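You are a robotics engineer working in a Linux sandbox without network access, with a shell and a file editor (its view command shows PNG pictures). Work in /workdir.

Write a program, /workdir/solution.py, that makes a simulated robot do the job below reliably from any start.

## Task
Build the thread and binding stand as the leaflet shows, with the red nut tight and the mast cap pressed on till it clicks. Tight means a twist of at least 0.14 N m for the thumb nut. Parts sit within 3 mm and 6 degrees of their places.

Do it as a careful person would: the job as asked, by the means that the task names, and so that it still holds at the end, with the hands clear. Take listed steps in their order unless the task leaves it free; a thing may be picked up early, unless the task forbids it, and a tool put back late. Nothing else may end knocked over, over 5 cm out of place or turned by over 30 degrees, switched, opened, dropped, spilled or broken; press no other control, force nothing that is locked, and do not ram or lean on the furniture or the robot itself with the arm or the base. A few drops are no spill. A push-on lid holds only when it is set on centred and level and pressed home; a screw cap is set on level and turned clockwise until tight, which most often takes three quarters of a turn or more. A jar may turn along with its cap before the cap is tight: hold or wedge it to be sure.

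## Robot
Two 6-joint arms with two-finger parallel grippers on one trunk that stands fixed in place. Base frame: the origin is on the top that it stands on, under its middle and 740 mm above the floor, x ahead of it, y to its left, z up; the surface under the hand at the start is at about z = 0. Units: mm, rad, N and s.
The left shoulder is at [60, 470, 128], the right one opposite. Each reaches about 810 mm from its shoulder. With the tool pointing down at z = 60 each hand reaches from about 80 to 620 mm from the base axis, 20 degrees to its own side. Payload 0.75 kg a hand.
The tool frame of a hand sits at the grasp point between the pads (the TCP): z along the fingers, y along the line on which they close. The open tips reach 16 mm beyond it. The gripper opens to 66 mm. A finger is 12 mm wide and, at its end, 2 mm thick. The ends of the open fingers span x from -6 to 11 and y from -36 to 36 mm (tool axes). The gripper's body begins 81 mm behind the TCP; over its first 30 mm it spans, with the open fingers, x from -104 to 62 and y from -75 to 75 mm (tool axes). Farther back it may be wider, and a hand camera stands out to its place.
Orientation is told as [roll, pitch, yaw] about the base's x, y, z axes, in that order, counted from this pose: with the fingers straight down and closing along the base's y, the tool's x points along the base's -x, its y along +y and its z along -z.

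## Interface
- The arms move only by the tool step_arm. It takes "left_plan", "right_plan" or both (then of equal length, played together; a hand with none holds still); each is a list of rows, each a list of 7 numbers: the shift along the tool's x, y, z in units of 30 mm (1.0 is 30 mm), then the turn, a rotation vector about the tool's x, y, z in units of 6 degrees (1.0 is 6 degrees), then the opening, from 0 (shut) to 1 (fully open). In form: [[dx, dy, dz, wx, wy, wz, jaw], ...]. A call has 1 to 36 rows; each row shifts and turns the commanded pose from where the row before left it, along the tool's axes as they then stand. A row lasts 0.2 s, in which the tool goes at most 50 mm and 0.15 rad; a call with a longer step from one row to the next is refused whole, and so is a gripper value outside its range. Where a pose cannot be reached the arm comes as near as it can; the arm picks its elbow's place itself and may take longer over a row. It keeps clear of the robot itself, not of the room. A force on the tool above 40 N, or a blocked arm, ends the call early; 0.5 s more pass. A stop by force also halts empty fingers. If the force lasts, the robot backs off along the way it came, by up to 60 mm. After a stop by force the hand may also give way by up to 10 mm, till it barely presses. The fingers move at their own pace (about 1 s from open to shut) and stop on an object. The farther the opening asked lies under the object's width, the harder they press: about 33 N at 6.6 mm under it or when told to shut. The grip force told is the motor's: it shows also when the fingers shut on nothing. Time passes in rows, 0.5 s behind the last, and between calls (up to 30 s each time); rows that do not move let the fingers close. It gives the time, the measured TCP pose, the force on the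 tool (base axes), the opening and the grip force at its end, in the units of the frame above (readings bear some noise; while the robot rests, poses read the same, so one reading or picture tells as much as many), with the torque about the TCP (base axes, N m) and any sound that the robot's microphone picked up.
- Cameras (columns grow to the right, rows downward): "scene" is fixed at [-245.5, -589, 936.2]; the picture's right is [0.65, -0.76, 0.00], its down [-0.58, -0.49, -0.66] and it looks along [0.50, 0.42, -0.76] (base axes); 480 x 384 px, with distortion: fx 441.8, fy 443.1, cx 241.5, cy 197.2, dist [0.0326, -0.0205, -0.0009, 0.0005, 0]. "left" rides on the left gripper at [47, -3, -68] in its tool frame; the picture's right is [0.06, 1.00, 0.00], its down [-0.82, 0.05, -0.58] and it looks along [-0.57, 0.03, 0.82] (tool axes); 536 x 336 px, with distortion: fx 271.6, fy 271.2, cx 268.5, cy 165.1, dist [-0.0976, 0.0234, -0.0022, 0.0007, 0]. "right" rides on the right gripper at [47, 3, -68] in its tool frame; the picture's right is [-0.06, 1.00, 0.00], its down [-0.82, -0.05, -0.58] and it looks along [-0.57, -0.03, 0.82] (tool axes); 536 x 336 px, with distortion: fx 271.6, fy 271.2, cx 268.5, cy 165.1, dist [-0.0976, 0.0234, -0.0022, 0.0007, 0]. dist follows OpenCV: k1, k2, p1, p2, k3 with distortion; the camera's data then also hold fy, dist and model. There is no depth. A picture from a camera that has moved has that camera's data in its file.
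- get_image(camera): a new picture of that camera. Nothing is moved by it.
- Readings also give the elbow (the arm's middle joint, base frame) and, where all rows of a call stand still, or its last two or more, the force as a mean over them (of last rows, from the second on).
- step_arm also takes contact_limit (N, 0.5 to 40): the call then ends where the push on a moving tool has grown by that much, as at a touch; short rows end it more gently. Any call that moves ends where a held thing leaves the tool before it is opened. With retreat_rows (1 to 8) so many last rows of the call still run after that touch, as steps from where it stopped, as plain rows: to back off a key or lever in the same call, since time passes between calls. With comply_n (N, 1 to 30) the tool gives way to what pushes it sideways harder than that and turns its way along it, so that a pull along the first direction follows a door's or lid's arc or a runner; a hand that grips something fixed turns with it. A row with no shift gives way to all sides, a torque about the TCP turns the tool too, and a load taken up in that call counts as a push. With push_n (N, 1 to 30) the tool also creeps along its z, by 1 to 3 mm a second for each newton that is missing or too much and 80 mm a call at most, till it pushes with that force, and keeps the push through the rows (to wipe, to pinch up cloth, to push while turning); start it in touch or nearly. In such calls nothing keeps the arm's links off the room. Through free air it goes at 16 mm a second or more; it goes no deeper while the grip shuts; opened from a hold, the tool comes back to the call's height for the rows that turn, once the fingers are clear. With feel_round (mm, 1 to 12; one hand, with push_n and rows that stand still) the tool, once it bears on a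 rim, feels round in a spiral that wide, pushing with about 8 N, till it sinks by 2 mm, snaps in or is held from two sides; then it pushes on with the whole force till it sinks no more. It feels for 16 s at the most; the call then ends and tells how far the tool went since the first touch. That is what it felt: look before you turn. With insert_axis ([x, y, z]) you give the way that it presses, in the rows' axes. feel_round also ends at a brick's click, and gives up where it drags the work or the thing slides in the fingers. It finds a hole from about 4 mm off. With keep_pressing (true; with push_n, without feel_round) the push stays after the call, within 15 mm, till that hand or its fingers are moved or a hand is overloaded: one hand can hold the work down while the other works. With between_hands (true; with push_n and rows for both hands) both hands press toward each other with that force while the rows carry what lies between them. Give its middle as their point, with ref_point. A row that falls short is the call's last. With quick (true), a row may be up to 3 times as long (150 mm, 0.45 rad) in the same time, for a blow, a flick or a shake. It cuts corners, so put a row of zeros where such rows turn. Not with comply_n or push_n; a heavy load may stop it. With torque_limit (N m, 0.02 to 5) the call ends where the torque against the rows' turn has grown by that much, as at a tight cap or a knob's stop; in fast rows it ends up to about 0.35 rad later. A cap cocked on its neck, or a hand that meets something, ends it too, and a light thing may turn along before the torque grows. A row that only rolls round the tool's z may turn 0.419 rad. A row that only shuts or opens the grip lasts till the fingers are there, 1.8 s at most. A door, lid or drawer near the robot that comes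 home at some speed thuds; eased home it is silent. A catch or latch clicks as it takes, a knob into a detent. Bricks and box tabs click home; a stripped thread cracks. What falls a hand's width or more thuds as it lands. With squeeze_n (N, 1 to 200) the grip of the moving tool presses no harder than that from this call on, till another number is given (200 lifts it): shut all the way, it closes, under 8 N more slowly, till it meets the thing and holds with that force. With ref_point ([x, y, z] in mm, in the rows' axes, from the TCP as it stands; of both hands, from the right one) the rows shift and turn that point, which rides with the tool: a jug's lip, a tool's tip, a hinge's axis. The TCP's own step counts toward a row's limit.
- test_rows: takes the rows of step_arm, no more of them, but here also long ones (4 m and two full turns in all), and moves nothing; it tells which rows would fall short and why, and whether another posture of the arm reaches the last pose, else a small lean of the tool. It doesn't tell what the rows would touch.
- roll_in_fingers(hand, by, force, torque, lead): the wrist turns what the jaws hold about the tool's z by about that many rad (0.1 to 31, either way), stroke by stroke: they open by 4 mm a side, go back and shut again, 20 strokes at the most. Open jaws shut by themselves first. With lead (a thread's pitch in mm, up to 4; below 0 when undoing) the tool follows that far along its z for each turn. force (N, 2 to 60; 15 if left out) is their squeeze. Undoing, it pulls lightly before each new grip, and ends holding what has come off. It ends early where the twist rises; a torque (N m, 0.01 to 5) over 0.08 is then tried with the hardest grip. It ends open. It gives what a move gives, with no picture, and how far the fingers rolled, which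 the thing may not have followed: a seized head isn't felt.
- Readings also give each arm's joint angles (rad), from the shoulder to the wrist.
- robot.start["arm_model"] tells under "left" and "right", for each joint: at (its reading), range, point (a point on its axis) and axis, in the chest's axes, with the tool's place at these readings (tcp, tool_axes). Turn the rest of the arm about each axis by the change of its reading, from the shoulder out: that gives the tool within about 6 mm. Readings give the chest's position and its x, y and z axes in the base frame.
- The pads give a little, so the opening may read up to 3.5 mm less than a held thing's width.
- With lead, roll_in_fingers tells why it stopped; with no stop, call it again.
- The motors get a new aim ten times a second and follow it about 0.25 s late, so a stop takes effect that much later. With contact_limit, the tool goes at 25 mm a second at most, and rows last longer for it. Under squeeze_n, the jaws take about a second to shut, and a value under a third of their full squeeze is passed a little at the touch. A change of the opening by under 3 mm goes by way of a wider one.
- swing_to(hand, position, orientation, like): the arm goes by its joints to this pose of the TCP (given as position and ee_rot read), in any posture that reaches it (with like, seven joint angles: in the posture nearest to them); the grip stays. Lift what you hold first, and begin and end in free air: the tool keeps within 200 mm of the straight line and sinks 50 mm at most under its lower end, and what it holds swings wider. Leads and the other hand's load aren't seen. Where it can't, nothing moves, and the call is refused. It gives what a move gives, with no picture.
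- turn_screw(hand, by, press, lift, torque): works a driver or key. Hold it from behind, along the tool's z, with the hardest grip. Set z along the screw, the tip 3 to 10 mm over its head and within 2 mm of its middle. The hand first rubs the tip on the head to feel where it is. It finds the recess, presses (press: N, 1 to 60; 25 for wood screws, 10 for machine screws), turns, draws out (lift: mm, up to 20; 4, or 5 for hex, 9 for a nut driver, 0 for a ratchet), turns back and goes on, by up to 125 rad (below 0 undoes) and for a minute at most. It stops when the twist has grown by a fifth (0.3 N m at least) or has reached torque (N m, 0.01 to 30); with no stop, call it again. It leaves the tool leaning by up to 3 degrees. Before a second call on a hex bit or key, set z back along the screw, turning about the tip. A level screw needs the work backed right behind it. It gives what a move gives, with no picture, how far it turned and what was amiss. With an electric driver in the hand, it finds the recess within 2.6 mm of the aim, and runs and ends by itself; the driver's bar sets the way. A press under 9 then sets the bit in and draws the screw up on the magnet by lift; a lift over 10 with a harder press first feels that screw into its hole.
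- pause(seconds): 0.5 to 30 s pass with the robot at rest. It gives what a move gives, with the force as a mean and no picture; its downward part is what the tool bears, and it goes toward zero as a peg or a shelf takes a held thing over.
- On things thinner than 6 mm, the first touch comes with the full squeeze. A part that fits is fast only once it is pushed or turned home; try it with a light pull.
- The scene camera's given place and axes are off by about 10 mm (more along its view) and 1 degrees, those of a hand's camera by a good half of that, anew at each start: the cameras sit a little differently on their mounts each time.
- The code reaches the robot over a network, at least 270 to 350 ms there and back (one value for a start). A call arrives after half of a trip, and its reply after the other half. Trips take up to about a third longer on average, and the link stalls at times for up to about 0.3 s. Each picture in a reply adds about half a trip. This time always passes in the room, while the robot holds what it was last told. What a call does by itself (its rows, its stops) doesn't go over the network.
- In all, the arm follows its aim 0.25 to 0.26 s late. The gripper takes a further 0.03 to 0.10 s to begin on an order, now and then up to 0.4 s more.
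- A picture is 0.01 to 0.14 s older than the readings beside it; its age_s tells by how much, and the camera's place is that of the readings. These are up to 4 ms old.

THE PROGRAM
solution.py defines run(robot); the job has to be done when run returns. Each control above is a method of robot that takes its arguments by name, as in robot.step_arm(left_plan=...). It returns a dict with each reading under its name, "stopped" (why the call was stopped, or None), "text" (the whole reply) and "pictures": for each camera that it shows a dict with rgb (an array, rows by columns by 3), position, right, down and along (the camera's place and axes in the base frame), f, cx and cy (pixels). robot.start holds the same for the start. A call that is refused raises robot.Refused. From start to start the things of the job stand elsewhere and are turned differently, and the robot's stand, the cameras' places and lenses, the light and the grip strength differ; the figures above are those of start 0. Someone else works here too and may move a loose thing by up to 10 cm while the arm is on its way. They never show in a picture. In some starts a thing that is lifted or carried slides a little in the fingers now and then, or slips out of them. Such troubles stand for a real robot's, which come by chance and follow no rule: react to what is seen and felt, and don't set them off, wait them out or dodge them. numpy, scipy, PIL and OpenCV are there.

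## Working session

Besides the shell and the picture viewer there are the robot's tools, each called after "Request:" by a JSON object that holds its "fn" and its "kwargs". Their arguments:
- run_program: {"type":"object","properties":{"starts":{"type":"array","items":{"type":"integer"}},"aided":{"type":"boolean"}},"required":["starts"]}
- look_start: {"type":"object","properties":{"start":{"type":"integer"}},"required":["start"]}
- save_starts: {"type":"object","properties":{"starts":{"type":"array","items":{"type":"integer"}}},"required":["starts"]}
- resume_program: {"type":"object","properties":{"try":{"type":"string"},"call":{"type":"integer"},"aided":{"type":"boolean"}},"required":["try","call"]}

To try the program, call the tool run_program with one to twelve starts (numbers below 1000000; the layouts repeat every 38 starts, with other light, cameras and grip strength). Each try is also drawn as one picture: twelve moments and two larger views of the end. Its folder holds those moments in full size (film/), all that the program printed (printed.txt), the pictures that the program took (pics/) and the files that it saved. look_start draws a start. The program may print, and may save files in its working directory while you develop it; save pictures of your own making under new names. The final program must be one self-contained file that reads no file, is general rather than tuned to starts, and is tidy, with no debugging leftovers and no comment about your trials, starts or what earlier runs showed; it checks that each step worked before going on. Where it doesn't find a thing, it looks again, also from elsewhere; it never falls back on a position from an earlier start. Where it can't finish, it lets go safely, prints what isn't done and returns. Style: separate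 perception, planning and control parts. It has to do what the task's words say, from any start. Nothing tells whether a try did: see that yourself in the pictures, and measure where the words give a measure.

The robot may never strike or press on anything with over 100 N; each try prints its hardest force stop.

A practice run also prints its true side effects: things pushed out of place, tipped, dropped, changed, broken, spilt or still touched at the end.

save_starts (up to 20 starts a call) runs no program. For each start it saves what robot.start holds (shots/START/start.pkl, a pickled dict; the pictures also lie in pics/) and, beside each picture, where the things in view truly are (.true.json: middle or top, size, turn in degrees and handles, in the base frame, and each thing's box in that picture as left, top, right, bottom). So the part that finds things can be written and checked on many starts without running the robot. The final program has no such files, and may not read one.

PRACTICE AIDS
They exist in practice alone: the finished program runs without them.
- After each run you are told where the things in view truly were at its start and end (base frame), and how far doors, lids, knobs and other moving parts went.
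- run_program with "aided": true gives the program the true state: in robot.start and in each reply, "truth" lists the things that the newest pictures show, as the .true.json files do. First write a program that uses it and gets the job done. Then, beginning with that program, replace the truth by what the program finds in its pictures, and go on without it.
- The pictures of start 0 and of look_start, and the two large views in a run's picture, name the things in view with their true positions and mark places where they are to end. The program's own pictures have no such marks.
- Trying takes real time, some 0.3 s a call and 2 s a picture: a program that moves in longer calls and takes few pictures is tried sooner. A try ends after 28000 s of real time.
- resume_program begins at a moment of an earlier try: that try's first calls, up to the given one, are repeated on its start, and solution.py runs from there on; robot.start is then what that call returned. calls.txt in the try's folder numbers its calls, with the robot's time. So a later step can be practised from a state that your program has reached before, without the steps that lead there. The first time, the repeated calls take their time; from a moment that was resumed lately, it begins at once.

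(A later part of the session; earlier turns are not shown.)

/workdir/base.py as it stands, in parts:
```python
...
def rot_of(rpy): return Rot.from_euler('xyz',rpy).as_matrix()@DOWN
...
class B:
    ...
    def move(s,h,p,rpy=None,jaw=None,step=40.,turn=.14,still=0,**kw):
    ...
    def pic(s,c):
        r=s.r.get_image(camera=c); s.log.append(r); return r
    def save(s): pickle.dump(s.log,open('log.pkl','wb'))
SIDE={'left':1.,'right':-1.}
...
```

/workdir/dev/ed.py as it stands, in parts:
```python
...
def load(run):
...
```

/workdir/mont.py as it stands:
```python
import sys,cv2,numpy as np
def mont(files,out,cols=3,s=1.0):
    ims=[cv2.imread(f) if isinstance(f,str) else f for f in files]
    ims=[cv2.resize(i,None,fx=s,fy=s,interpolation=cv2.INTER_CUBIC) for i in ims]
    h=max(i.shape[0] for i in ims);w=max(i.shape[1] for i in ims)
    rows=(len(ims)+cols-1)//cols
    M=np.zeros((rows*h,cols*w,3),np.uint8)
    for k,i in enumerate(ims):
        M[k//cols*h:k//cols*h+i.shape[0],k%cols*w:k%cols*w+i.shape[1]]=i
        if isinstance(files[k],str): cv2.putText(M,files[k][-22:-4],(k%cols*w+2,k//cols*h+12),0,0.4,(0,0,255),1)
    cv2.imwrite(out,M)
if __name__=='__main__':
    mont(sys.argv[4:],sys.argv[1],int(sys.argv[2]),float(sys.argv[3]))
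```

```bash
cd /workdir; cut -c1-700 runs/006_start0/printed.txt | grep -v '^right_' | head -78
```

```text
left cmd [290. 150. 220.] [ 0.   0.  -0.6] got [291.6, 148.1, 216.3] [0.002, 0.009, -0.59] F [4.6, -8.2, 2.8] op 65.8 None t 1.8 [] 1.7
time_s: 3.0
left_position: [289.7, 150.6, 148.8]
left_ee_rot: [0.003, 0.009, -0.597]
left_ft_force: [0.9, -0.4, 2.0]
left_ft_torque: [0.14, 0.1, 0.01]
left_opening: 65.8
left_gripper_force: 0.0
left_joint angles: [0.948, 0.147, 0.0, 1.651, 0.0, 1.353, 0.349]
left_elbow: [122.0, 386.1, 413.5]
chest position: [0.0, -0.2, 127.9]
chest axes: [[1.0, 0.0, 0.0], [0.0, 1.0, 0.0], [0.0, 0.0, 1.0]]
{'stopped': None, 'text': 'left hand would fall short: row 2, 3 (row 2: the arm is stretched; short by 264.0 mm and 0.0 rad; no clear posture reaches the last pose from here)', 'left hand would fall short': 'row 2, 3 (row 2: the arm is stretched; short by 264.0 mm and 0.0 rad; no clear posture reaches the last pose from here)', 'pictures': {}}
swing t 3.0 [0. 0. 0. 0. 0. 0.] err [ 0.4  4.3 -1.5  0.   6.5  1.4] [0.9, -0.4, 2.0] [0.14, 0.1, 0.01] [-0.3  0.6 -1.2]
pause t 5.2 [0. 0. 0. 0. 0. 0.] err [0.4 5.3 2.5 0.  4.5 1.4] [0.9, 0.3, 3.7] [0.17, 0.2, 0.03] [-0.6  1.2 -2.2]
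pause t 8.1 [0. 0. 0. 0. 0. 0.] err [0.4 5.3 2.5 0.  4.5 1.4] [-0.8, 0.2, 2.6] [0.11, 0.08, 0.05] [-0.6  1.3 -3.1]
pause t 13.9 [0. 0. 0. 0. 0. 0.] err [0.4 5.3 3.5 0.  2.5 1.4] [-0.2, -0.4, 1.2] [0.07, 0.05, 0.02] [-0.9  1.3 -3.7]
pause t 24.7 [0. 0. 0. 0. 0. 0.] err [0.4 7.3 5.5 0.  2.5 1.4] [0.0, 0.0, 1.3] [0.06, 0.04, 0.0] [-0.9  1.4 -4.6]
all t 25.8 [40. 40. 40. 40. 40. 40.] err [-1.6  9.3 -6.5 -2.  -0.5 -8.6] [-0.2, 0.3, 2.5] [-0.16, -0.25, -0.03] [ 2.12 -0.83 -1.73]
all t 26.8 [0. 0. 0. 0. 0. 0.] err [ 1.4 30.3 12.5  2.   2.5  5.4] [0.6, -1.5, -2.9] [0.09, 0.17, 0.04] [ -2.7   2.2 -15.6]
all t 27.9 [-3. -3. -3. -3. -3. -3.] err [ 3.4 28.3  8.5  1.   2.5  4.4] [2.6, -3.9, -0.6] [0.09, 0.13, 0.0] [ -1.91   1.14 -13.07]
all t 28.9 [-6. -6. -6. -6. -6. -6.] err [ 4.4 29.3  9.5  3.   5.5  5.4] [-0.4, -1.7, -2.9] [-0.05, 0.1, 0.04] [ -3.31   0.96 -14.25]
all t 30.0 [-9. -9. -9. -9. -9. -9.] err [ 3.4 27.3  9.5  2.   2.5  5.4] [3.4, -5.0, -2.0] [0.14, 0.18, 0.04] [ -3.51   0.87 -13.66]
all t 31.1 [-12. -12. -12. -12. -12. -12.] err [ 3.4 30.3 10.5  5.   5.5  4.4] [0.6, -0.9, -4.2] [0.02, 0.11, 0.03] [ -3.91   1.35 -14.98]
all t 32.1 [-15. -15. -15. -15. -15. -15.] err [ 2.4 31.3 10.5  5.   3.5  4.4] [1.5, -1.9, -3.3] [0.15, 0.21, 0.05] [ -3.2    1.02 -15.22]
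all t 33.1 [-18. -18. -18. -18. -18. -18.] err [ 2.4 32.3  4.5  6.   6.5  2.4] [0.4, -1.5, -3.2] [0.16, 0.22, 0.04] [ -2.38   0.16 -14.57]
all t 34.2 [-21. -21. -21. -21. -21. -21.] err [ 5.4 32.3  7.5  0.   2.5  5.4] [1.0, -2.6, -2.5] [0.15, 0.19, 0.01] [ -2.56   0.19 -14.65]
all t 35.2 [-24. -24. -24. -24. -24. -24.] err [ 6.4 29.3 10.5  1.   0.5  4.4] [2.1, -2.9, -2.4] [0.13, 0.16, 0.04] [ -3.13  -0.3  -15.04]
all t 36.3 [-27. -27. -27. -27. -27. -27.] err [ 2.4 29.3  9.5  4.   3.5  0.4] [0.2, -0.6, -4.3] [-0.24, -0.08, 0.04] [ -2.59   0.09 -14.65]
all t 37.4 [-30. -30. -30. -30. -30. -30.] err [ 2.4 30.3  9.5  4.   6.5  0.4] [0.8, -1.1, -4.7] [-0.12, 0.0, 0.0] [ -2.95   0.75 -14.87]
all t 38.4 [-27. -27. -27. -27. -27. -27.] err [-0.6 22.3  6.5  1.  -0.5 -2.6] [4.2, -6.5, 0.5] [0.11, 0.04, 0.02] [ -0.39   0.29 -10.55]
all t 39.5 [-24. -24. -24. -24. -24. -24.] err [-0.6 19.3  3.5 -2.  -3.5 -0.6] [2.3, -3.0, -1.4] [-0.22, -0.15, 0.0] [ 0.77 -0.   -8.54]
all t 40.5 [-21. -21. -21. -21. -21. -21.] err [-1.6 16.3  0.5  0.  -0.5 -1.6] [3.1, -4.3, 0.0] [-0.18, -0.17, -0.03] [ 0.94  0.19 -6.75]
all t 41.5 [-18. -18. -18. -18. -18. -18.] err [-0.6 13.3  0.5 -1.  -2.5  0.4] [2.8, -2.4, 0.8] [-0.12, -0.05, -0.01] [ 1.02 -0.24 -5.27]
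all t 42.5 [-15. -15. -15. -15. -15. -15.] err [-3.6 10.3  3.5  1.  -1.5 -0.6] [0.3, 0.4, -0.1] [-0.18, -0.09, -0.02] [ 1.1   0.52 -4.92]
all t 43.6 [-12. -12. -12. -12. -12. -12.] err [-0.6  7.3  5.5 -2.  -1.5  1.4] [2.6, -3.0, 1.5] [0.15, 0.17, 0.01] [-0.31  1.25 -4.48]
all t 44.7 [-9. -9. -9. -9. -9. -9.] err [-3.6  6.3  4.5  0.   1.5  0.4] [-1.3, 1.5, -0.3] [-0.15, -0.2, -0.01] [ 0.39  1.57 -3.46]
all t 45.7 [-6. -6. -6. -6. -6. -6.] err [-2.6  3.3  4.5 -3.  -3.5 -2.6] [2.0, -1.4, 3.1] [0.2, 0.02, -0.02] [ 0.89  1.66 -2.65]
all t 46.8 [-3. -3. -3. -3. -3. -3.] err [ 1.4  1.3  5.5 -2.  -4.5  2.4] [-0.1, 0.2, 1.5] [-0.05, -0.09, -0.03] [ 0.19  0.34 -2.27]
all t 47.8 [0. 0. 0. 0. 0. 0.] err [-1.6  5.3  3.5 -2.   0.5  1.4] [-1.0, 1.6, 0.8] [-0.17, -0.15, 0.01] [ 0.2  0.9 -2.9]
all t 48.9 [3. 3. 3. 3. 3. 3.] err [-2.6  2.3  2.5  0.  -2.5  0.4] [-0.1, -1.4, 2.3] [-0.05, -0.15, -0.03] [ 0.71  0.74 -1.85]
all t 49.9 [6. 6. 6. 6. 6. 6.] err [-0.6 -0.7  8.5 -1.  -5.5  2.4] [0.1, 0.4, 1.9] [-0.13, -0.09, -0.02] [-0.17  1.36 -2.32]
all t 51.0 [9. 9. 9. 9. 9. 9.] err [-1.6  0.3  5.5 -4.  -8.5  1.4] [-0.4, 0.8, 2.4] [-0.19, -0.13, 0.0] [ 1.56  1.06 -1.9 ]
all t 52.0 [12. 12. 12. 12. 12. 12.] err [-4.6  4.3  2.5  0.  -2.5 -1.6] [-1.2, 2.2, 0.3] [-0.1, -0.2, -0.03] [ 1.38  1.44 -2.2 ]
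pause t 53.4 [12. 12. 12. 12. 12. 12.] err [-4.6  4.3  2.5  0.  -2.5 -1.6] [-1.7, 2.7, -0.1] [-0.09, -0.16, 0.0] [ 1.28  1.44 -2.4 ]
pause t 55.2 [12. 12. 12. 12. 12. 12.] err [-4.6  4.3  4.5  0.  -0.5 -1.6] [-0.7, 2.0, 1.0] [-0.05, -0.14, -0.01] [ 1.18  1.54 -2.6 ]
pause t 58.0 [12. 12. 12. 12. 12. 12.] err [-4.6  4.3  4.5  0.  -0.5 -1.6] [-0.9, 2.8, 0.5] [-0.02, -0.11, -0.02] [ 0.98  1.44 -2.8 ]
pause t 63.9 [12. 12. 12. 12. 12. 12.] err [-3.6  6.3  4.5  0.  -0.5 -1.6] [-0.1, 1.8, 0.5] [-0.05, -0.07, 0.0] [ 0.68  1.44 -3.3 ]
pause t 74.7 [12. 12. 12. 12. 12. 12.] err [-3.6  7.3  4.5  0.  -0.5  0.4] [-0.6, 1.2, 0.0] [-0.01, -0.04, 0.01] [ 0.28  1.34 -3.8 ]
big t 75.8 [50. 50. 50. 50. 50. 50.] err [-2.6  9.3 -7.5 -6.  -0.5 -6.6] [0.5, 0.3, 1.6] [-0.16, -0.19, -0.04] [ 3.64 -0.7  -1.17]
pause t 77.6 [50. 50. 50. 50. 50. 50.] err [-2.6  9.3 -7.5 -6.  -0.5 -6.6] [0.3, -0.3, 2.3] [-0.17, -0.15, -0.04] [ 3.34 -0.6  -1.87]
    1.5 [ 47.65  -3.69 -69.28] [-28.25 -26.48  83.62]
pause t 79.9 [50. 50. 50. 50. 50. 50.] err [-2.6 11.3 -6.5 -6.  -0.5 -6.6] [-0.5, 0.5, 1.5] [-0.09, -0.13, -0.01] [ 3.04 -0.3  -2.27]
    1.3 [ 47.53  -3.61 -69.34] [-28.21 -26.56  83.59]
pause t 84.2 [50. 50. 50. 50. 50. 50.] err [-2.6 11.3 -6.5 -6.   1.5 -6.6] [0.1, 0.9, 1.1] [-0.09, -0.13, -0.05] [ 2.64 -0.   -2.97]
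    1.6 [ 47.55  -3.19 -69.49] [-28.22 -26.49  83.6 ]
big t 85.7 [-50. -50. -50. -50. -50. -50.] err [-0.6 26.3 13.5  3.   7.5 -2.6] [0.1, -1.0, -3.4] [0.13, 0.25, 0.01] [ -2.32   2.27 -15.13]
pause t 87.5 [-50. -50. -50. -50. -50. -50.] err [-0.6 24.3 10.5  1.   7.5 -2.6] [0.6, -0.7, -3.2] [0.1, 0.18, 0.05] [ -2.02   1.77 -13.73]
    2.0 [ 47.68  -3.25 -68.59] [-28.14 -26.3   83.63]
pause t 89.8 [-50. -50. -50. -50. -50. -50.] err [-0.6 24.3 10.5  1.   5.5 -2.6] [1.7, -1.2, -3.2] [0.08, 0.14, -0.03] [ -1.42   1.77 -13.33]
    1.5 [ 47.62  -3.78 -69.01] [-28.05 -26.23  83.62]
pause t 94.2 [-50. -50. -50. -50. -50. -50.] err [-0.6 22.3  8.5  1.   5.5 -0.6] [0.9, -1.1, -2.8] [0.07, 0.12, 0.0] [ -1.32   1.37 -12.03]
    1.4 [ 47.66  -3.57 -68.57] [-28.04 -26.19  83.75]
big t 95.6 [50. 50. 50. 50. 50. 50.] err [ 0.4 -0.7  7.5 -5.  -8.5 -1.6] [0.4, 0.3, 1.7] [-0.09, -0.12, 0.0] [ 0.44  0.9  -2.17]
pause t 97.5 [50. 50. 50. 50. 50. 50.] err [ 0.4  1.3  9.5 -5.  -8.5 -1.6] [1.0, 0.7, 2.5] [0.0, -0.09, -0.03] [-0.16  1.6  -2.97]
    1.5 [ 47.56  -3.57 -69.19] [-28.22 -26.44  83.59]
pause t 99.8 [50. 50. 50. 50. 50. 50.] err [ 0.4  1.3 11.5 -5.  -8.5 -1.6] [-0.5, 0.1, 1.9] [-0.01, -0.09, 0.0] [-0.36  1.8  -3.47]
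    1.4 [ 47.59  -3.45 -69.33] [-28.17 -26.53  83.55]
pause t 104.1 [50. 50. 50. 50. 50. 50.] err [ 0.4  1.3 13.5 -5.  -7.5 -1.6] [-0.1, -0.7, 2.2] [0.02, -0.08, -0.03] [-0.76  2.2  -4.27]
    1.8 [ 47.36  -3.67 -69.84] [-28.17 -26.52  83.56]
112.24875497817993
```

```bash
cd /workdir; cat base.py > solution.py; cat >> solution.py <<'E'
def run(robot):
    b=B(robot); T0=time.time(); print('begin',T0); b.log.append(robot.start)
    def polar(h,a,r,z): a=np.radians(a); return [60+r*np.cos(a),470*SIDE[h]+r*np.sin(a),z]
    def swing(h,p,rpy):
        b.last=robot.swing_to(hand=h,position=[float(v) for v in p],orientation=[float(v) for v in rpy]); b.log.append(b.last); b.cmd[h]=(np.array(p,float),rot_of(rpy))
    for h in SIDE:
        p=b.cmd[h][0]; b.move(h,[min(p[0],300),p[1]+40*SIDE[h],p[2]+30])
        a=np.degrees(np.arctan2(p[1]-470*SIDE[h],p[0]-60))
        b.move(h,polar(h,a,260,300),[0,0,np.radians(a)])
        swing(h,polar(h,15*SIDE[h],240,300),[0,.2,.26*SIDE[h]])
    b.pic('scene')
    for h in SIDE:
        for a in (30,-10,-50,-90):
            a*=SIDE[h]; b.move(h,polar(h,a,230,300),[0,.2,np.radians(a)]); b.pic(h)
        for a,r,z,pt,dy in((-60,330,290,.1,0),(-55,350,180,0,45),(-55,350,180,0,-40),(-55,340,170,.4,0),(-60,300,160,-.3,0)):
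            a*=SIDE[h]; b.move(h,polar(h,a,r,z),[0,pt,np.radians(a+dy*SIDE[h])]); b.pic(h)
        b.move(h,polar(h,-60*SIDE[h],260,300),[0,0,-SIDE[h]])
        b.move(h,polar(h,-20*SIDE[h],260,300),[0,0,0])
        for j in(.66,.33,0):
            b.move(h,b.cmd[h][0],None,jaw=j,still=4); b.pic(h)
        b.move(h,b.cmd[h][0],None,jaw=1)
    b.move('left',[230,80,200],[0,0,0])
    for yaw in(0,-.8,-1.57,-2.4):
        b.move('left',[230,80,200],[0,0,yaw]); 
        b.move('right',[230,-70,260],[0,-1.,1.57]); b.pic('right')
    b.move('left',[230,80,200],[0,0,-1.57],jaw=.3,still=4);b.pic('right')
    b.save(); print('took',time.time()-T0)
E
```

```text
(no output)
```

Request:
{"fn": "run_program", "kwargs": {"starts": [1,15,27,29]}}

```text
start 1: the program ran to its end; ended at 108 s after 76 calls; force stops 0; side effects: none; picture: runs/007_start1/film.png
truly, at the start (base frame, mm): spool pin middle [475.0, 157.0, 56.0], turned -90.0 degrees; cone plate middle [199.0, 207.0, 8.0], turned -62.0 degrees; foam ring middle [167.0, -69.0, 5.0], turned 126.0 degrees; cone holder middle [100.0, -251.0, 21.0], turned -26.0 degrees; blue thread cone middle [363.0, 306.0, 60.0], turned -101.0 degrees; spool pin middle [475.0, 109.0, 56.0], turned -90.0 degrees; cone plate middle [358.0, 431.0, 8.0], turned 152.0 degrees; foam ring middle [169.0, 97.0, 5.0], turned 176.0 degrees; cone holder middle [173.0, -223.0, 21.0], turned -172.0 degrees; yellow thread cone middle [533.0, 294.0, 60.0], turned -173.0 degrees; felt brake ring middle [137.0, -362.0, 4.0], turned -28.0 degrees; reel disc middle [328.0, -285.0, 8.0], turned -90.0 degrees; reel disc middle [494.0, -284.0, 8.0], turned -89.0 degrees; small binding roll middle [368.0, -579.0, 11.0], turned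 175.0 degrees; brass collar middle [398.0, -435.0, 6.0], turned -168.0 degrees; square mast middle [475.0, 205.0, 129.0], turned -90.0 degrees
truly, at the end (base frame, mm): spool pin middle [475.0, 157.0, 56.0], turned -90.0 degrees; cone plate middle [199.0, 207.0, 8.0], turned -62.0 degrees; foam ring middle [167.0, -69.0, 5.0], turned 126.0 degrees; cone holder middle [100.0, -251.0, 21.0], turned -26.0 degrees; blue thread cone middle [363.0, 306.0, 60.0], turned -101.0 degrees; spool pin middle [475.0, 109.0, 56.0], turned -90.0 degrees; cone plate middle [358.0, 431.0, 8.0], turned 152.0 degrees; foam ring middle [169.0, 97.0, 5.0], turned 176.0 degrees; cone holder middle [173.0, -223.0, 21.0], turned -172.0 degrees; yellow thread cone middle [533.0, 294.0, 60.0], turned -173.0 degrees; felt brake ring middle [137.0, -362.0, 4.0], turned -28.0 degrees; reel disc middle [328.0, -285.0, 8.0], turned -90.0 degrees; reel disc middle [494.0, -284.0, 8.0], turned -89.0 degrees; small binding roll middle [368.0, -579.0, 11.0], turned 175.0 degrees; square mast middle [475.0, 205.0, 129.0], turned -90.0 degrees; guide arm middle [485.0, -78.0, 6.0], turned -101.0 degrees
.412, 0.967] F [-4.9, -7.1, -2.3] op 66.1 None t 69.0 [] 2.1
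right cmd [ 210.   -210.19  160.  ] [ 0.   -0.3   1.05] got [209.4, -210.6, 155.7] [0.0, -0.279, 1.048] F [3.3, 5.0, 2.2] op 66.1 None t 71.6 [] 2.0
right cmd [ 190.   -244.83  300.  ] [0. 0. 1.] got [188.2, -245.6, 293.5] [-0.002, 0.014, 1.005] F [-3.7, -4.8, -5.1] op 66.1 None t 73.7 [] 1.6
right cmd [ 304.32 -381.07  300.  ] [0. 0. 0.] got [301.7, -382.8, 294.7] [-0.009, 0.019, 0.003] F [-5.3, -1.7, -5.0] op 66.1 None t 76.2 [] 2.4
right cmd [ 304.32 -381.07  300.  ] [0. 0. 0.] got [302.8, -382.4, 295.1] [-0.007, 0.019, 0.003] F [-4.7, -0.7, -5.0] op 44.2 None t 78.2 [] 2.2
right cmd [ 304.32 -381.07  300.  ] [0. 0. 0.] got [303.0, -382.2, 295.5] [-0.005, 0.018, 0.003] F [-4.1, -1.8, -4.4] op 22.1 None t 81.0 [] 1.9
right cmd [ 304.32 -381.07  300.  ] [0. 0. 0.] got [303.1, -382.0, 295.6] [-0.004, 0.018, 0.003] F [-3.0, -0.8, -1.4] op 0.1 None t 83.7 [] 2.1
right cmd [ 304.32 -381.07  300.  ] [0. 0. 0.] got [303.6, -382.4, 295.7] [-0.005, 0.014, 0.004] F [-0.5, 0.3, 0.2] op 65.9 None t 86.0 [] 1.7
left cmd [230.  80. 200.] [0. 0. 0.] got [226.6, 83.3, 193.3] [0.021, 0.011, 0.0] F [-3.0, 6.6, -2.1] op 65.6 None t 88.7 [] 2.7
left cmd [230.  80. 200.] [0. 0. 0.] got [226.9, 82.0, 193.6] [0.021, 0.009, 0.002] F [-3.2, 7.5, -2.3] op 65.6 None t 89.7 [] 1.1
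right cmd [230. -70. 260.] [ 0.   -1.    1.57] got [228.2, -74.2, 249.5] [0.017, -0.974, 1.553] F [-2.8, -6.2, -2.3] op 65.9 None t 93.2 [] 3.4
left cmd [230.  80. 200.] [ 0.   0.  -0.8] got [228.2, 81.2, 193.6] [0.007, 0.017, -0.794] F [-3.0, 7.2, -3.5] op 65.6 None t 95.8 [] 1.8
right cmd [230. -70. 260.] [ 0.   -1.    1.57] got [228.7, -72.5, 251.2] [0.01, -0.984, 1.559] F [-1.9, -3.2, -0.6] op 65.9 None t 96.8 [] 1.6
left cmd [230.  80. 200.] [ 0.    0.   -1.57] got [228.6, 81.0, 193.7] [-0.007, 0.017, -1.564] F [-1.2, 2.6, -0.5] op 65.6 None t 99.3 [] 1.8
right cmd [230. -70. 260.] [ 0.   -1.    1.57] got [228.8, -72.2, 251.6] [0.009, -0.984, 1.559] F [-1.8, -3.3, 0.0] op 65.9 None t 100.4 [] 1.0
left cmd [230.  80. 200.] [ 0.   0.  -2.4] got [229.2, 81.0, 193.7] [-0.018, 0.007, -2.393] F [-2.6, 6.5, -3.3] op 65.6 None t 102.9 [] 2.0
right cmd [230. -70. 260.] [ 0.   -1.    1.57] got [229.1, -71.8, 251.9] [0.009, -0.984, 1.559] F [-1.5, -2.2, -0.6] op 65.9 None t 103.9 [] 1.6
left cmd [230.  80. 200.] [ 0.    0.   -1.57] got [229.3, 80.8, 193.8] [-0.005, 0.017, -1.574] F [-0.4, -0.4, 1.8] op 20.3 None t 107.3 [] 2.9
took 149.11456394195557

start 15: the program ran to its end; ended at 110 s after 76 calls; force stops 0; side effects: none; picture: runs/007_start15/film.png
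truly, at the start (base frame, mm): spool pin middle [412.0, 41.0, 56.0], turned -92.0 degrees; cone plate middle [73.0, 309.0, 8.0], turned -30.0 degrees; foam ring middle [177.0, 161.0, 5.0], turned 68.0 degrees; cone holder middle [123.0, -352.0, 21.0], turned 89.0 degrees; blue thread cone middle [303.0, 258.0, 60.0], turned -13.0 degrees; spool pin middle [410.0, -7.0, 56.0], turned -92.0 degrees; cone plate middle [521.0, 222.0, 8.0], turned -68.0 degrees; foam ring middle [151.0, -194.0, 5.0], turned 22.0 degrees; cone holder middle [154.0, -98.0, 21.0], turned 109.0 degrees; yellow thread cone middle [408.0, 396.0, 60.0], turned 172.0 degrees; felt brake ring middle [426.0, -443.0, 4.0], turned 161.0 degrees; reel disc middle [255.0, -372.0, 8.0], turned -73.0 degrees; reel disc middle [439.0, -306.0, 8.0], turned -85.0 degrees; small binding roll middle [302.0, -536.0, 11.0], turned 26.0 degrees; brass collar middle [496.0, 99.0, 6.0], turned -66.0 degrees; square mast middle [414.0, 89.0, 129.0], turned -92.0 degrees
truly, at the end (base frame, mm): spool pin middle [412.0, 41.0, 56.0], turned -92.0 degrees; cone plate middle [73.0, 309.0, 8.0], turned -30.0 degrees; foam ring middle [177.0, 161.0, 5.0], turned 68.0 degrees; cone holder middle [123.0, -352.0, 21.0], turned 89.0 degrees; blue thread cone middle [303.0, 258.0, 60.0], turned -13.0 degrees; spool pin middle [410.0, -7.0, 56.0], turned -92.0 degrees; cone plate middle [521.0, 222.0, 8.0], turned -68.0 degrees; foam ring middle [151.0, -194.0, 5.0], turned 22.0 degrees; cone holder middle [154.0, -98.0, 21.0], turned 109.0 degrees; yellow thread cone middle [408.0, 396.0, 60.0], turned 172.0 degrees; felt brake ring middle [426.0, -443.0, 4.0], turned 161.0 degrees; reel disc middle [439.0, -306.0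, 8.0], turned -85.0 degrees; small binding roll middle [302.0, -536.0, 11.0], turned 26.0 degrees; brass collar middle [496.0, 99.0, 6.0], turned -66.0 degrees; square mast middle [414.0, 89.0, 129.0], turned -92.0 degrees; guide arm middle [156.0, 38.0, 6.0], turned -62.0 degrees
0.412, 0.969] F [-5.2, -6.6, -3.2] op 66.2 None t 70.0 [] 2.0
right cmd [ 210.   -210.19  160.  ] [ 0.   -0.3   1.05] got [210.0, -211.4, 155.7] [0.003, -0.279, 1.04] F [3.0, 4.7, 1.0] op 66.2 None t 72.6 [] 2.3
right cmd [ 190.   -244.83  300.  ] [0. 0. 1.] got [187.9, -246.9, 292.8] [-0.001, 0.011, 1.004] F [-3.4, -3.7, -5.5] op 66.2 None t 74.8 [] 1.9
right cmd [ 304.32 -381.07  300.  ] [0. 0. 0.] got [300.4, -380.3, 294.0] [-0.007, 0.018, 0.007] F [-4.8, -1.6, -3.8] op 66.2 None t 77.3 [] 2.2
right cmd [ 304.32 -381.07  300.  ] [0. 0. 0.] got [301.8, -380.1, 294.4] [-0.007, 0.014, 0.003] F [-3.9, 0.1, -1.9] op 44.0 None t 79.4 [] 1.9
right cmd [ 304.32 -381.07  300.  ] [0. 0. 0.] got [302.2, -380.0, 294.5] [-0.005, 0.014, 0.0] F [-0.2, -0.1, -1.1] op 22.0 None t 82.0 [] 2.0
right cmd [ 304.32 -381.07  300.  ] [0. 0. 0.] got [302.3, -379.8, 294.5] [-0.005, 0.012, 0.0] F [-1.0, -0.5, -0.1] op 0.0 None t 84.9 [] 2.0
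right cmd [ 304.32 -381.07  300.  ] [0. 0. 0.] got [302.9, -380.4, 294.1] [-0.005, 0.015, 0.0] F [-1.1, -1.1, -2.6] op 66.0 None t 87.3 [] 1.7
left cmd [230.  80. 200.] [0. 0. 0.] got [228.6, 85.2, 195.0] [0.021, 0.007, -0.002] F [-3.3, 7.7, -2.0] op 66.1 None t 90.0 [] 2.3
left cmd [230.  80. 200.] [0. 0. 0.] got [228.8, 84.4, 195.1] [0.019, 0.007, -0.002] F [-2.2, 5.6, -1.4] op 66.1 None t 91.1 [] 1.0
right cmd [230. -70. 260.] [ 0.   -1.    1.57] got [229.3, -73.9, 250.4] [0.009, -0.979, 1.562] F [-3.6, -5.0, -1.8] op 66.0 None t 94.5 [] 3.9
left cmd [230.  80. 200.] [ 0.   0.  -0.8] got [229.4, 82.3, 194.7] [0.007, 0.016, -0.794] F [-4.0, 8.3, -4.4] op 66.1 None t 97.2 [] 2.2
right cmd [230. -70. 260.] [ 0.   -1.    1.57] got [229.5, -73.0, 251.2] [0.014, -0.983, 1.557] F [-3.3, -4.3, -1.2] op 66.0 None t 98.3 [] 1.8
left cmd [230.  80. 200.] [ 0.    0.   -1.57] got [229.6, 81.4, 194.3] [-0.005, 0.014, -1.559] F [-2.8, 6.3, -3.3] op 66.1 None t 100.9 [] 2.1
right cmd [230. -70. 260.] [ 0.   -1.    1.57] got [229.6, -72.5, 251.7] [0.012, -0.984, 1.559] F [-1.9, -3.5, -0.3] op 66.0 None t 102.0 [] 1.1
left cmd [230.  80. 200.] [ 0.   0.  -2.4] got [229.5, 81.1, 194.0] [-0.014, 0.005, -2.395] F [0.5, -1.2, 1.9] op 66.1 None t 104.6 [] 2.0
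right cmd [230. -70. 260.] [ 0.   -1.    1.57] got [229.8, -72.2, 252.1] [0.012, -0.984, 1.559] F [-2.3, -3.4, -0.6] op 66.0 None t 105.7 [] 1.8
left cmd [230.  80. 200.] [ 0.    0.   -1.57] got [229.5, 81.0, 193.8] [-0.005, 0.012, -1.576] F [0.3, 0.7, 0.3] op 19.8 None t 109.2 [] 4.6
took 155.5217900276184

start 27: the program ran to its end; ended at 108 s after 76 calls; force stops 0; side effects: none; picture: runs/007_start27/film.png
truly, at the start (base frame, mm): spool pin middle [461.0, 155.0, 56.0], turned -101.0 degrees; cone plate middle [228.0, 457.0, 8.0], turned -76.0 degrees; foam ring middle [183.0, -168.0, 5.0], turned -39.0 degrees; cone holder middle [226.0, 187.0, 21.0], turned -80.0 degrees; blue thread cone middle [152.0, 323.0, 60.0], turned 6.0 degrees; spool pin middle [452.0, 108.0, 56.0], turned -101.0 degrees; cone plate middle [452.0, 310.0, 8.0], turned -79.0 degrees; foam ring middle [206.0, -66.0, 5.0], turned 26.0 degrees; cone holder middle [83.0, -120.0, 21.0], turned -140.0 degrees; yellow thread cone middle [596.0, 197.0, 60.0], turned 21.0 degrees; felt brake ring middle [385.0, -456.0, 4.0], turned -58.0 degrees; reel disc middle [338.0, -287.0, 8.0], turned -99.0 degrees; reel disc middle [502.0, -340.0, 8.0], turned -88.0 degrees; small binding roll middle [325.0, -557.0, 11.0], turned 102.0 degrees; brass collar middle [572.0, -474.0, 6.0], turned -47.0 degrees; square mast middle [470.0, 202.0, 129.0], turned -101.0 degrees
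truly, at the end (base frame, mm): spool pin middle [461.0, 155.0, 56.0], turned -101.0 degrees; cone plate middle [228.0, 457.0, 8.0], turned -76.0 degrees; foam ring middle [183.0, -168.0, 5.0], turned -39.0 degrees; cone holder middle [226.0, 187.0, 21.0], turned -80.0 degrees; blue thread cone middle [152.0, 323.0, 60.0], turned 6.0 degrees; spool pin middle [452.0, 108.0, 56.0], turned -101.0 degrees; cone plate middle [452.0, 310.0, 8.0], turned -79.0 degrees; foam ring middle [206.0, -66.0, 5.0], turned 26.0 degrees; cone holder middle [83.0, -120.0, 21.0], turned -140.0 degrees; yellow thread cone middle [596.0, 197.0, 60.0], turned 21.0 degrees; felt brake ring middle [385.0, -456.0, 4.0], turned -58.0 degrees; reel disc middle [338.0, -287.0, 8.0], turned -99.0 degrees; reel disc middle [502.0, -340.0, 8.0], turned -88.0 degrees; small binding roll middle [325.0, -557.0, 11.0], turned 102.0 degrees; brass collar middle [572.0, -474.0, 6.0], turned -47.0 degrees; square mast middle [470.0, 202.0, 129.0], turned -101.0 degrees
.408, 0.967] F [-4.6, -6.8, -2.4] op 66.0 None t 68.7 [] 2.0
right cmd [ 210.   -210.19  160.  ] [ 0.   -0.3   1.05] got [211.4, -210.9, 154.9] [0.002, -0.276, 1.044] F [4.5, 5.8, 0.7] op 66.0 None t 71.3 [] 2.1
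right cmd [ 190.   -244.83  300.  ] [0. 0. 1.] got [189.3, -246.3, 293.4] [0.0, 0.01, 1.002] F [-2.6, -5.6, -6.3] op 66.0 None t 73.4 [] 1.7
right cmd [ 304.32 -381.07  300.  ] [0. 0. 0.] got [302.9, -383.4, 293.1] [-0.011, 0.019, 0.001] F [-5.4, -1.8, -4.2] op 66.0 None t 75.9 [] 2.4
right cmd [ 304.32 -381.07  300.  ] [0. 0. 0.] got [303.7, -383.5, 293.3] [-0.008, 0.018, 0.001] F [-4.8, -0.6, -5.1] op 44.0 None t 77.9 [] 1.8
right cmd [ 304.32 -381.07  300.  ] [0. 0. 0.] got [304.0, -383.3, 293.8] [-0.008, 0.018, 0.001] F [-4.6, -1.0, -4.1] op 22.0 None t 80.7 [] 1.9
right cmd [ 304.32 -381.07  300.  ] [0. 0. 0.] got [304.4, -382.9, 294.2] [-0.007, 0.016, 0.001] F [-2.2, -1.2, -1.9] op 0.0 None t 83.5 [] 1.9
right cmd [ 304.32 -381.07  300.  ] [0. 0. 0.] got [304.5, -382.8, 294.3] [-0.007, 0.016, 0.001] F [-1.2, -0.6, 0.2] op 65.8 None t 86.0 [] 1.8
left cmd [230.  80. 200.] [0. 0. 0.] got [228.2, 83.6, 191.7] [0.023, 0.01, -0.002] F [-2.9, 8.0, -2.3] op 66.1 None t 88.7 [] 2.2
left cmd [230.  80. 200.] [0. 0. 0.] got [228.8, 82.4, 192.2] [0.021, 0.008, 0.0] F [-3.9, 9.2, -1.5] op 66.1 None t 89.7 [] 1.5
right cmd [230. -70. 260.] [ 0.   -1.    1.57] got [230.4, -74.5, 251.0] [0.011, -0.977, 1.559] F [-4.1, -5.4, -2.2] op 65.8 None t 93.2 [] 2.9
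left cmd [230.  80. 200.] [ 0.   0.  -0.8] got [229.7, 81.3, 192.9] [0.007, 0.018, -0.796] F [-3.3, 7.2, -3.0] op 66.1 None t 95.8 [] 2.2
right cmd [230. -70. 260.] [ 0.   -1.    1.57] got [231.0, -73.5, 252.2] [0.012, -0.983, 1.555] F [-3.5, -5.5, -1.7] op 65.8 None t 96.8 [] 1.6
left cmd [230.  80. 200.] [ 0.    0.   -1.57] got [229.9, 81.1, 193.2] [-0.005, 0.018, -1.559] F [-2.1, 6.8, -2.6] op 66.1 None t 99.4 [] 2.1
right cmd [230. -70. 260.] [ 0.   -1.    1.57] got [231.0, -72.9, 252.9] [0.011, -0.984, 1.557] F [-1.9, -4.4, -0.9] op 65.8 None t 100.5 [] 0.9
left cmd [230.  80. 200.] [ 0.   0.  -2.4] got [229.6, 80.8, 193.3] [-0.017, 0.007, -2.393] F [-3.2, 5.2, -2.4] op 66.1 None t 103.1 [] 2.1
right cmd [230. -70. 260.] [ 0.   -1.    1.57] got [231.3, -72.6, 253.2] [0.01, -0.986, 1.557] F [-1.9, -2.8, -0.6] op 65.8 None t 104.2 [] 1.6
left cmd [230.  80. 200.] [ 0.    0.   -1.57] got [229.7, 80.6, 193.5] [-0.005, 0.016, -1.567] F [-1.3, 2.1, -0.6] op 19.8 None t 107.5 [] 2.4
took 148.26779556274414

start 29: the program ran to its end; ended at 108 s after 76 calls; force stops 0; side effects: none; picture: runs/007_start29/film.png
truly, at the start (base frame, mm): spool pin middle [516.0, 66.0, 56.0], turned -68.0 degrees; cone plate middle [325.0, 225.0, 8.0], turned -83.0 degrees; foam ring middle [47.0, -194.0, 5.0], turned -44.0 degrees; cone holder middle [225.0, -206.0, 21.0], turned -90.0 degrees; blue thread cone middle [206.0, 208.0, 60.0], turned 9.0 degrees; spool pin middle [534.0, 22.0, 56.0], turned -68.0 degrees; cone plate middle [468.0, 263.0, 8.0], turned -32.0 degrees; foam ring middle [141.0, 106.0, 5.0], turned 59.0 degrees; cone holder middle [209.0, -460.0, 21.0], turned -88.0 degrees; yellow thread cone middle [609.0, 291.0, 60.0],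 turned -73.0 degrees; felt brake ring middle [572.0, -556.0, 4.0], turned -92.0 degrees; reel disc middle [339.0, -408.0, 8.0], turned -90.0 degrees; reel disc middle [490.0, -400.0, 8.0], turned -86.0 degrees; small binding roll middle [333.0, -603.0, 11.0], turned 134.0 degrees; brass collar middle [140.0, -182.0, 6.0], turned -114.0 degrees; square mast middle [498.0, 111.0, 129.0], turned -68.0 degrees
truly, at the end (base frame, mm): spool pin middle [516.0, 66.0, 56.0], turned -68.0 degrees; cone plate middle [325.0, 225.0, 8.0], turned -83.0 degrees; foam ring middle [47.0, -194.0, 5.0], turned -44.0 degrees; cone holder middle [225.0, -206.0, 21.0], turned -90.0 degrees; blue thread cone middle [206.0, 208.0, 60.0], turned 9.0 degrees; spool pin middle [534.0, 22.0, 56.0], turned -68.0 degrees; cone plate middle [468.0, 263.0, 8.0], turned -32.0 degrees; foam ring middle [141.0, 106.0, 5.0], turned 59.0 degrees; cone holder middle [209.0, -460.0, 21.0], turned -88.0 degrees; yellow thread cone middle [609.0, 291.0, 60.0], turned -73.0 degrees; felt brake ring middle [572.0, -556.0, 4.0], turned -92.0 degrees; reel disc middle [339.0, -408.0, 8.0], turned -90.0 degrees; reel disc middle [490.0, -400.0, 8.0], turned -86.0 degrees; small binding roll middle [333.0, -603.0, 11.0], turned 134.0 degrees; brass collar middle [140.0, -182.0, 6.0], turned -114.0 degrees; square mast middle [498.0, 111.0, 129.0], turned -68.0 degrees
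5.7] [0.0, 0.408, 0.969] F [-4.5, -6.1, -2.5] op 65.8 None t 68.7 [] 2.1
right cmd [ 210.   -210.19  160.  ] [ 0.   -0.3   1.05] got [210.5, -211.9, 154.6] [0.002, -0.274, 1.042] F [2.6, 4.8, 0.7] op 65.8 None t 71.4 [] 2.2
right cmd [ 190.   -244.83  300.  ] [0. 0. 1.] got [189.3, -246.2, 294.0] [0.002, 0.01, 1.005] F [-1.9, -3.8, -3.8] op 65.8 None t 73.6 [] 1.6
right cmd [ 304.32 -381.07  300.  ] [0. 0. 0.] got [301.9, -382.0, 295.7] [-0.005, 0.017, 0.003] F [-4.5, -1.6, -3.6] op 65.8 None t 76.1 [] 2.7
right cmd [ 304.32 -381.07  300.  ] [0. 0. 0.] got [302.8, -381.8, 296.2] [-0.005, 0.016, 0.0] F [-1.7, -0.6, -1.4] op 43.9 None t 78.4 [] 2.5
right cmd [ 304.32 -381.07  300.  ] [0. 0. 0.] got [303.1, -381.8, 296.3] [-0.005, 0.014, 0.0] F [-1.8, -1.0, -1.1] op 21.8 None t 81.1 [] 2.0
right cmd [ 304.32 -381.07  300.  ] [0. 0. 0.] got [303.3, -381.7, 296.4] [-0.005, 0.012, 0.0] F [0.6, 0.2, 1.3] op 0.0 None t 83.9 [] 2.6
right cmd [ 304.32 -381.07  300.  ] [0. 0. 0.] got [303.3, -381.6, 296.2] [-0.005, 0.014, 0.001] F [0.4, -0.4, 1.5] op 65.8 None t 86.2 [] 1.8
left cmd [230.  80. 200.] [0. 0. 0.] got [227.8, 83.3, 194.6] [0.018, 0.009, -0.001] F [-3.1, 6.4, -1.6] op 65.8 None t 88.9 [] 2.3
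left cmd [230.  80. 200.] [0. 0. 0.] got [228.2, 82.4, 194.6] [0.016, 0.007, 0.0] F [-2.4, 7.0, -1.7] op 65.8 None t 90.0 [] 1.5
right cmd [230. -70. 260.] [ 0.   -1.    1.57] got [230.9, -74.0, 252.0] [0.009, -0.983, 1.56] F [-3.5, -4.4, -0.7] op 65.8 None t 93.5 [] 3.5
left cmd [230.  80. 200.] [ 0.   0.  -0.8] got [228.6, 81.2, 193.9] [0.006, 0.016, -0.798] F [-1.1, 3.6, 0.2] op 65.8 None t 96.2 [] 2.1
right cmd [230. -70. 260.] [ 0.   -1.    1.57] got [230.9, -73.1, 252.7] [0.014, -0.986, 1.553] F [-2.0, -3.8, -0.7] op 65.8 None t 97.2 [] 1.8
left cmd [230.  80. 200.] [ 0.    0.   -1.57] got [228.7, 81.0, 193.8] [-0.007, 0.015, -1.567] F [-0.5, 1.5, 0.0] op 65.8 None t 99.8 [] 2.0
right cmd [230. -70. 260.] [ 0.   -1.    1.57] got [231.4, -72.7, 253.3] [0.014, -0.988, 1.553] F [-1.2, -3.2, -1.5] op 65.8 None t 100.8 [] 1.2
left cmd [230.  80. 200.] [ 0.   0.  -2.4] got [228.8, 80.9, 193.7] [-0.017, 0.003, -2.398] F [-1.4, 1.6, -0.2] op 65.8 None t 103.4 [] 1.9
right cmd [230. -70. 260.] [ 0.   -1.    1.57] got [231.5, -72.4, 253.6] [0.012, -0.988, 1.555] F [-1.6, -3.2, 0.5] op 65.8 None t 104.5 [] 1.7
left cmd [230.  80. 200.] [ 0.    0.   -1.57] got [229.4, 80.9, 193.6] [-0.005, 0.014, -1.578] F [1.3, -1.1, 1.9] op 19.6 None t 107.8 [] 2.7
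took 149.5720818042755
```

```bash
cd /workdir; grep -E 'begin|took' runs/0{07,08,09,10}*/printed.txt
```

```text
runs/007_start1/printed.txt:begin 1797870190.8707054
runs/007_start1/printed.txt:took 149.11456394195557
runs/007_start15/printed.txt:begin 1797870190.6905859
runs/007_start15/printed.txt:took 155.5217900276184
runs/007_start27/printed.txt:begin 1797870190.714121
runs/007_start27/printed.txt:took 148.26779556274414
runs/007_start29/printed.txt:begin 1797870190.938161
runs/007_start29/printed.txt:took 149.5720818042755grep: runs/008*/printed.txt: No such file or directory
grep: runs/009*/printed.txt: No such file or directory
grep: runs/010*/printed.txt: No such file or directory
```

```bash
cd /workdir; cat > t.py <<'E'
import sys; sys.path.insert(0,'dev')
from kin import *
from mont import mont
C=load('007_start1'); print([(i,c.hand[0]) for i,c in enumerate(C)])
g=lambda c:(255*(c.rgb[::-1,::-1,::-1]/255.)**.6).astype(np.uint8)
mont([g(c) for c in C[-5:]]+[g(C[15])],'v/a.png',3,1.2)
C=load('007_start27')
mont([c.rgb[...,::-1] for c in C[3:12]+C[16:23]],'v/b.png',4,.85)
E
python3 t.py
```

```text
[(0, 's'), (1, 'r'), (2, 'l'), (3, 's'), (4, 'l'), (5, 'l'), (6, 'l'), (7, 'l'), (8, 'l'), (9, 'l'), (10, 'l'), (11, 'l'), (12, 'l'), (13, 'l'), (14, 'l'), (15, 'l'), (16, 'r'), (17, 'r'), (18, 'r'), (19, 'r'), (20, 'r'), (21, 'r'), (22, 'r'), (23, 'r'), (24, 'r'), (25, 'r'), (26, 'r'), (27, 'r'), (28, 'r'), (29, 'r'), (30, 'r'), (31, 'r'), (32, 'r')]
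```

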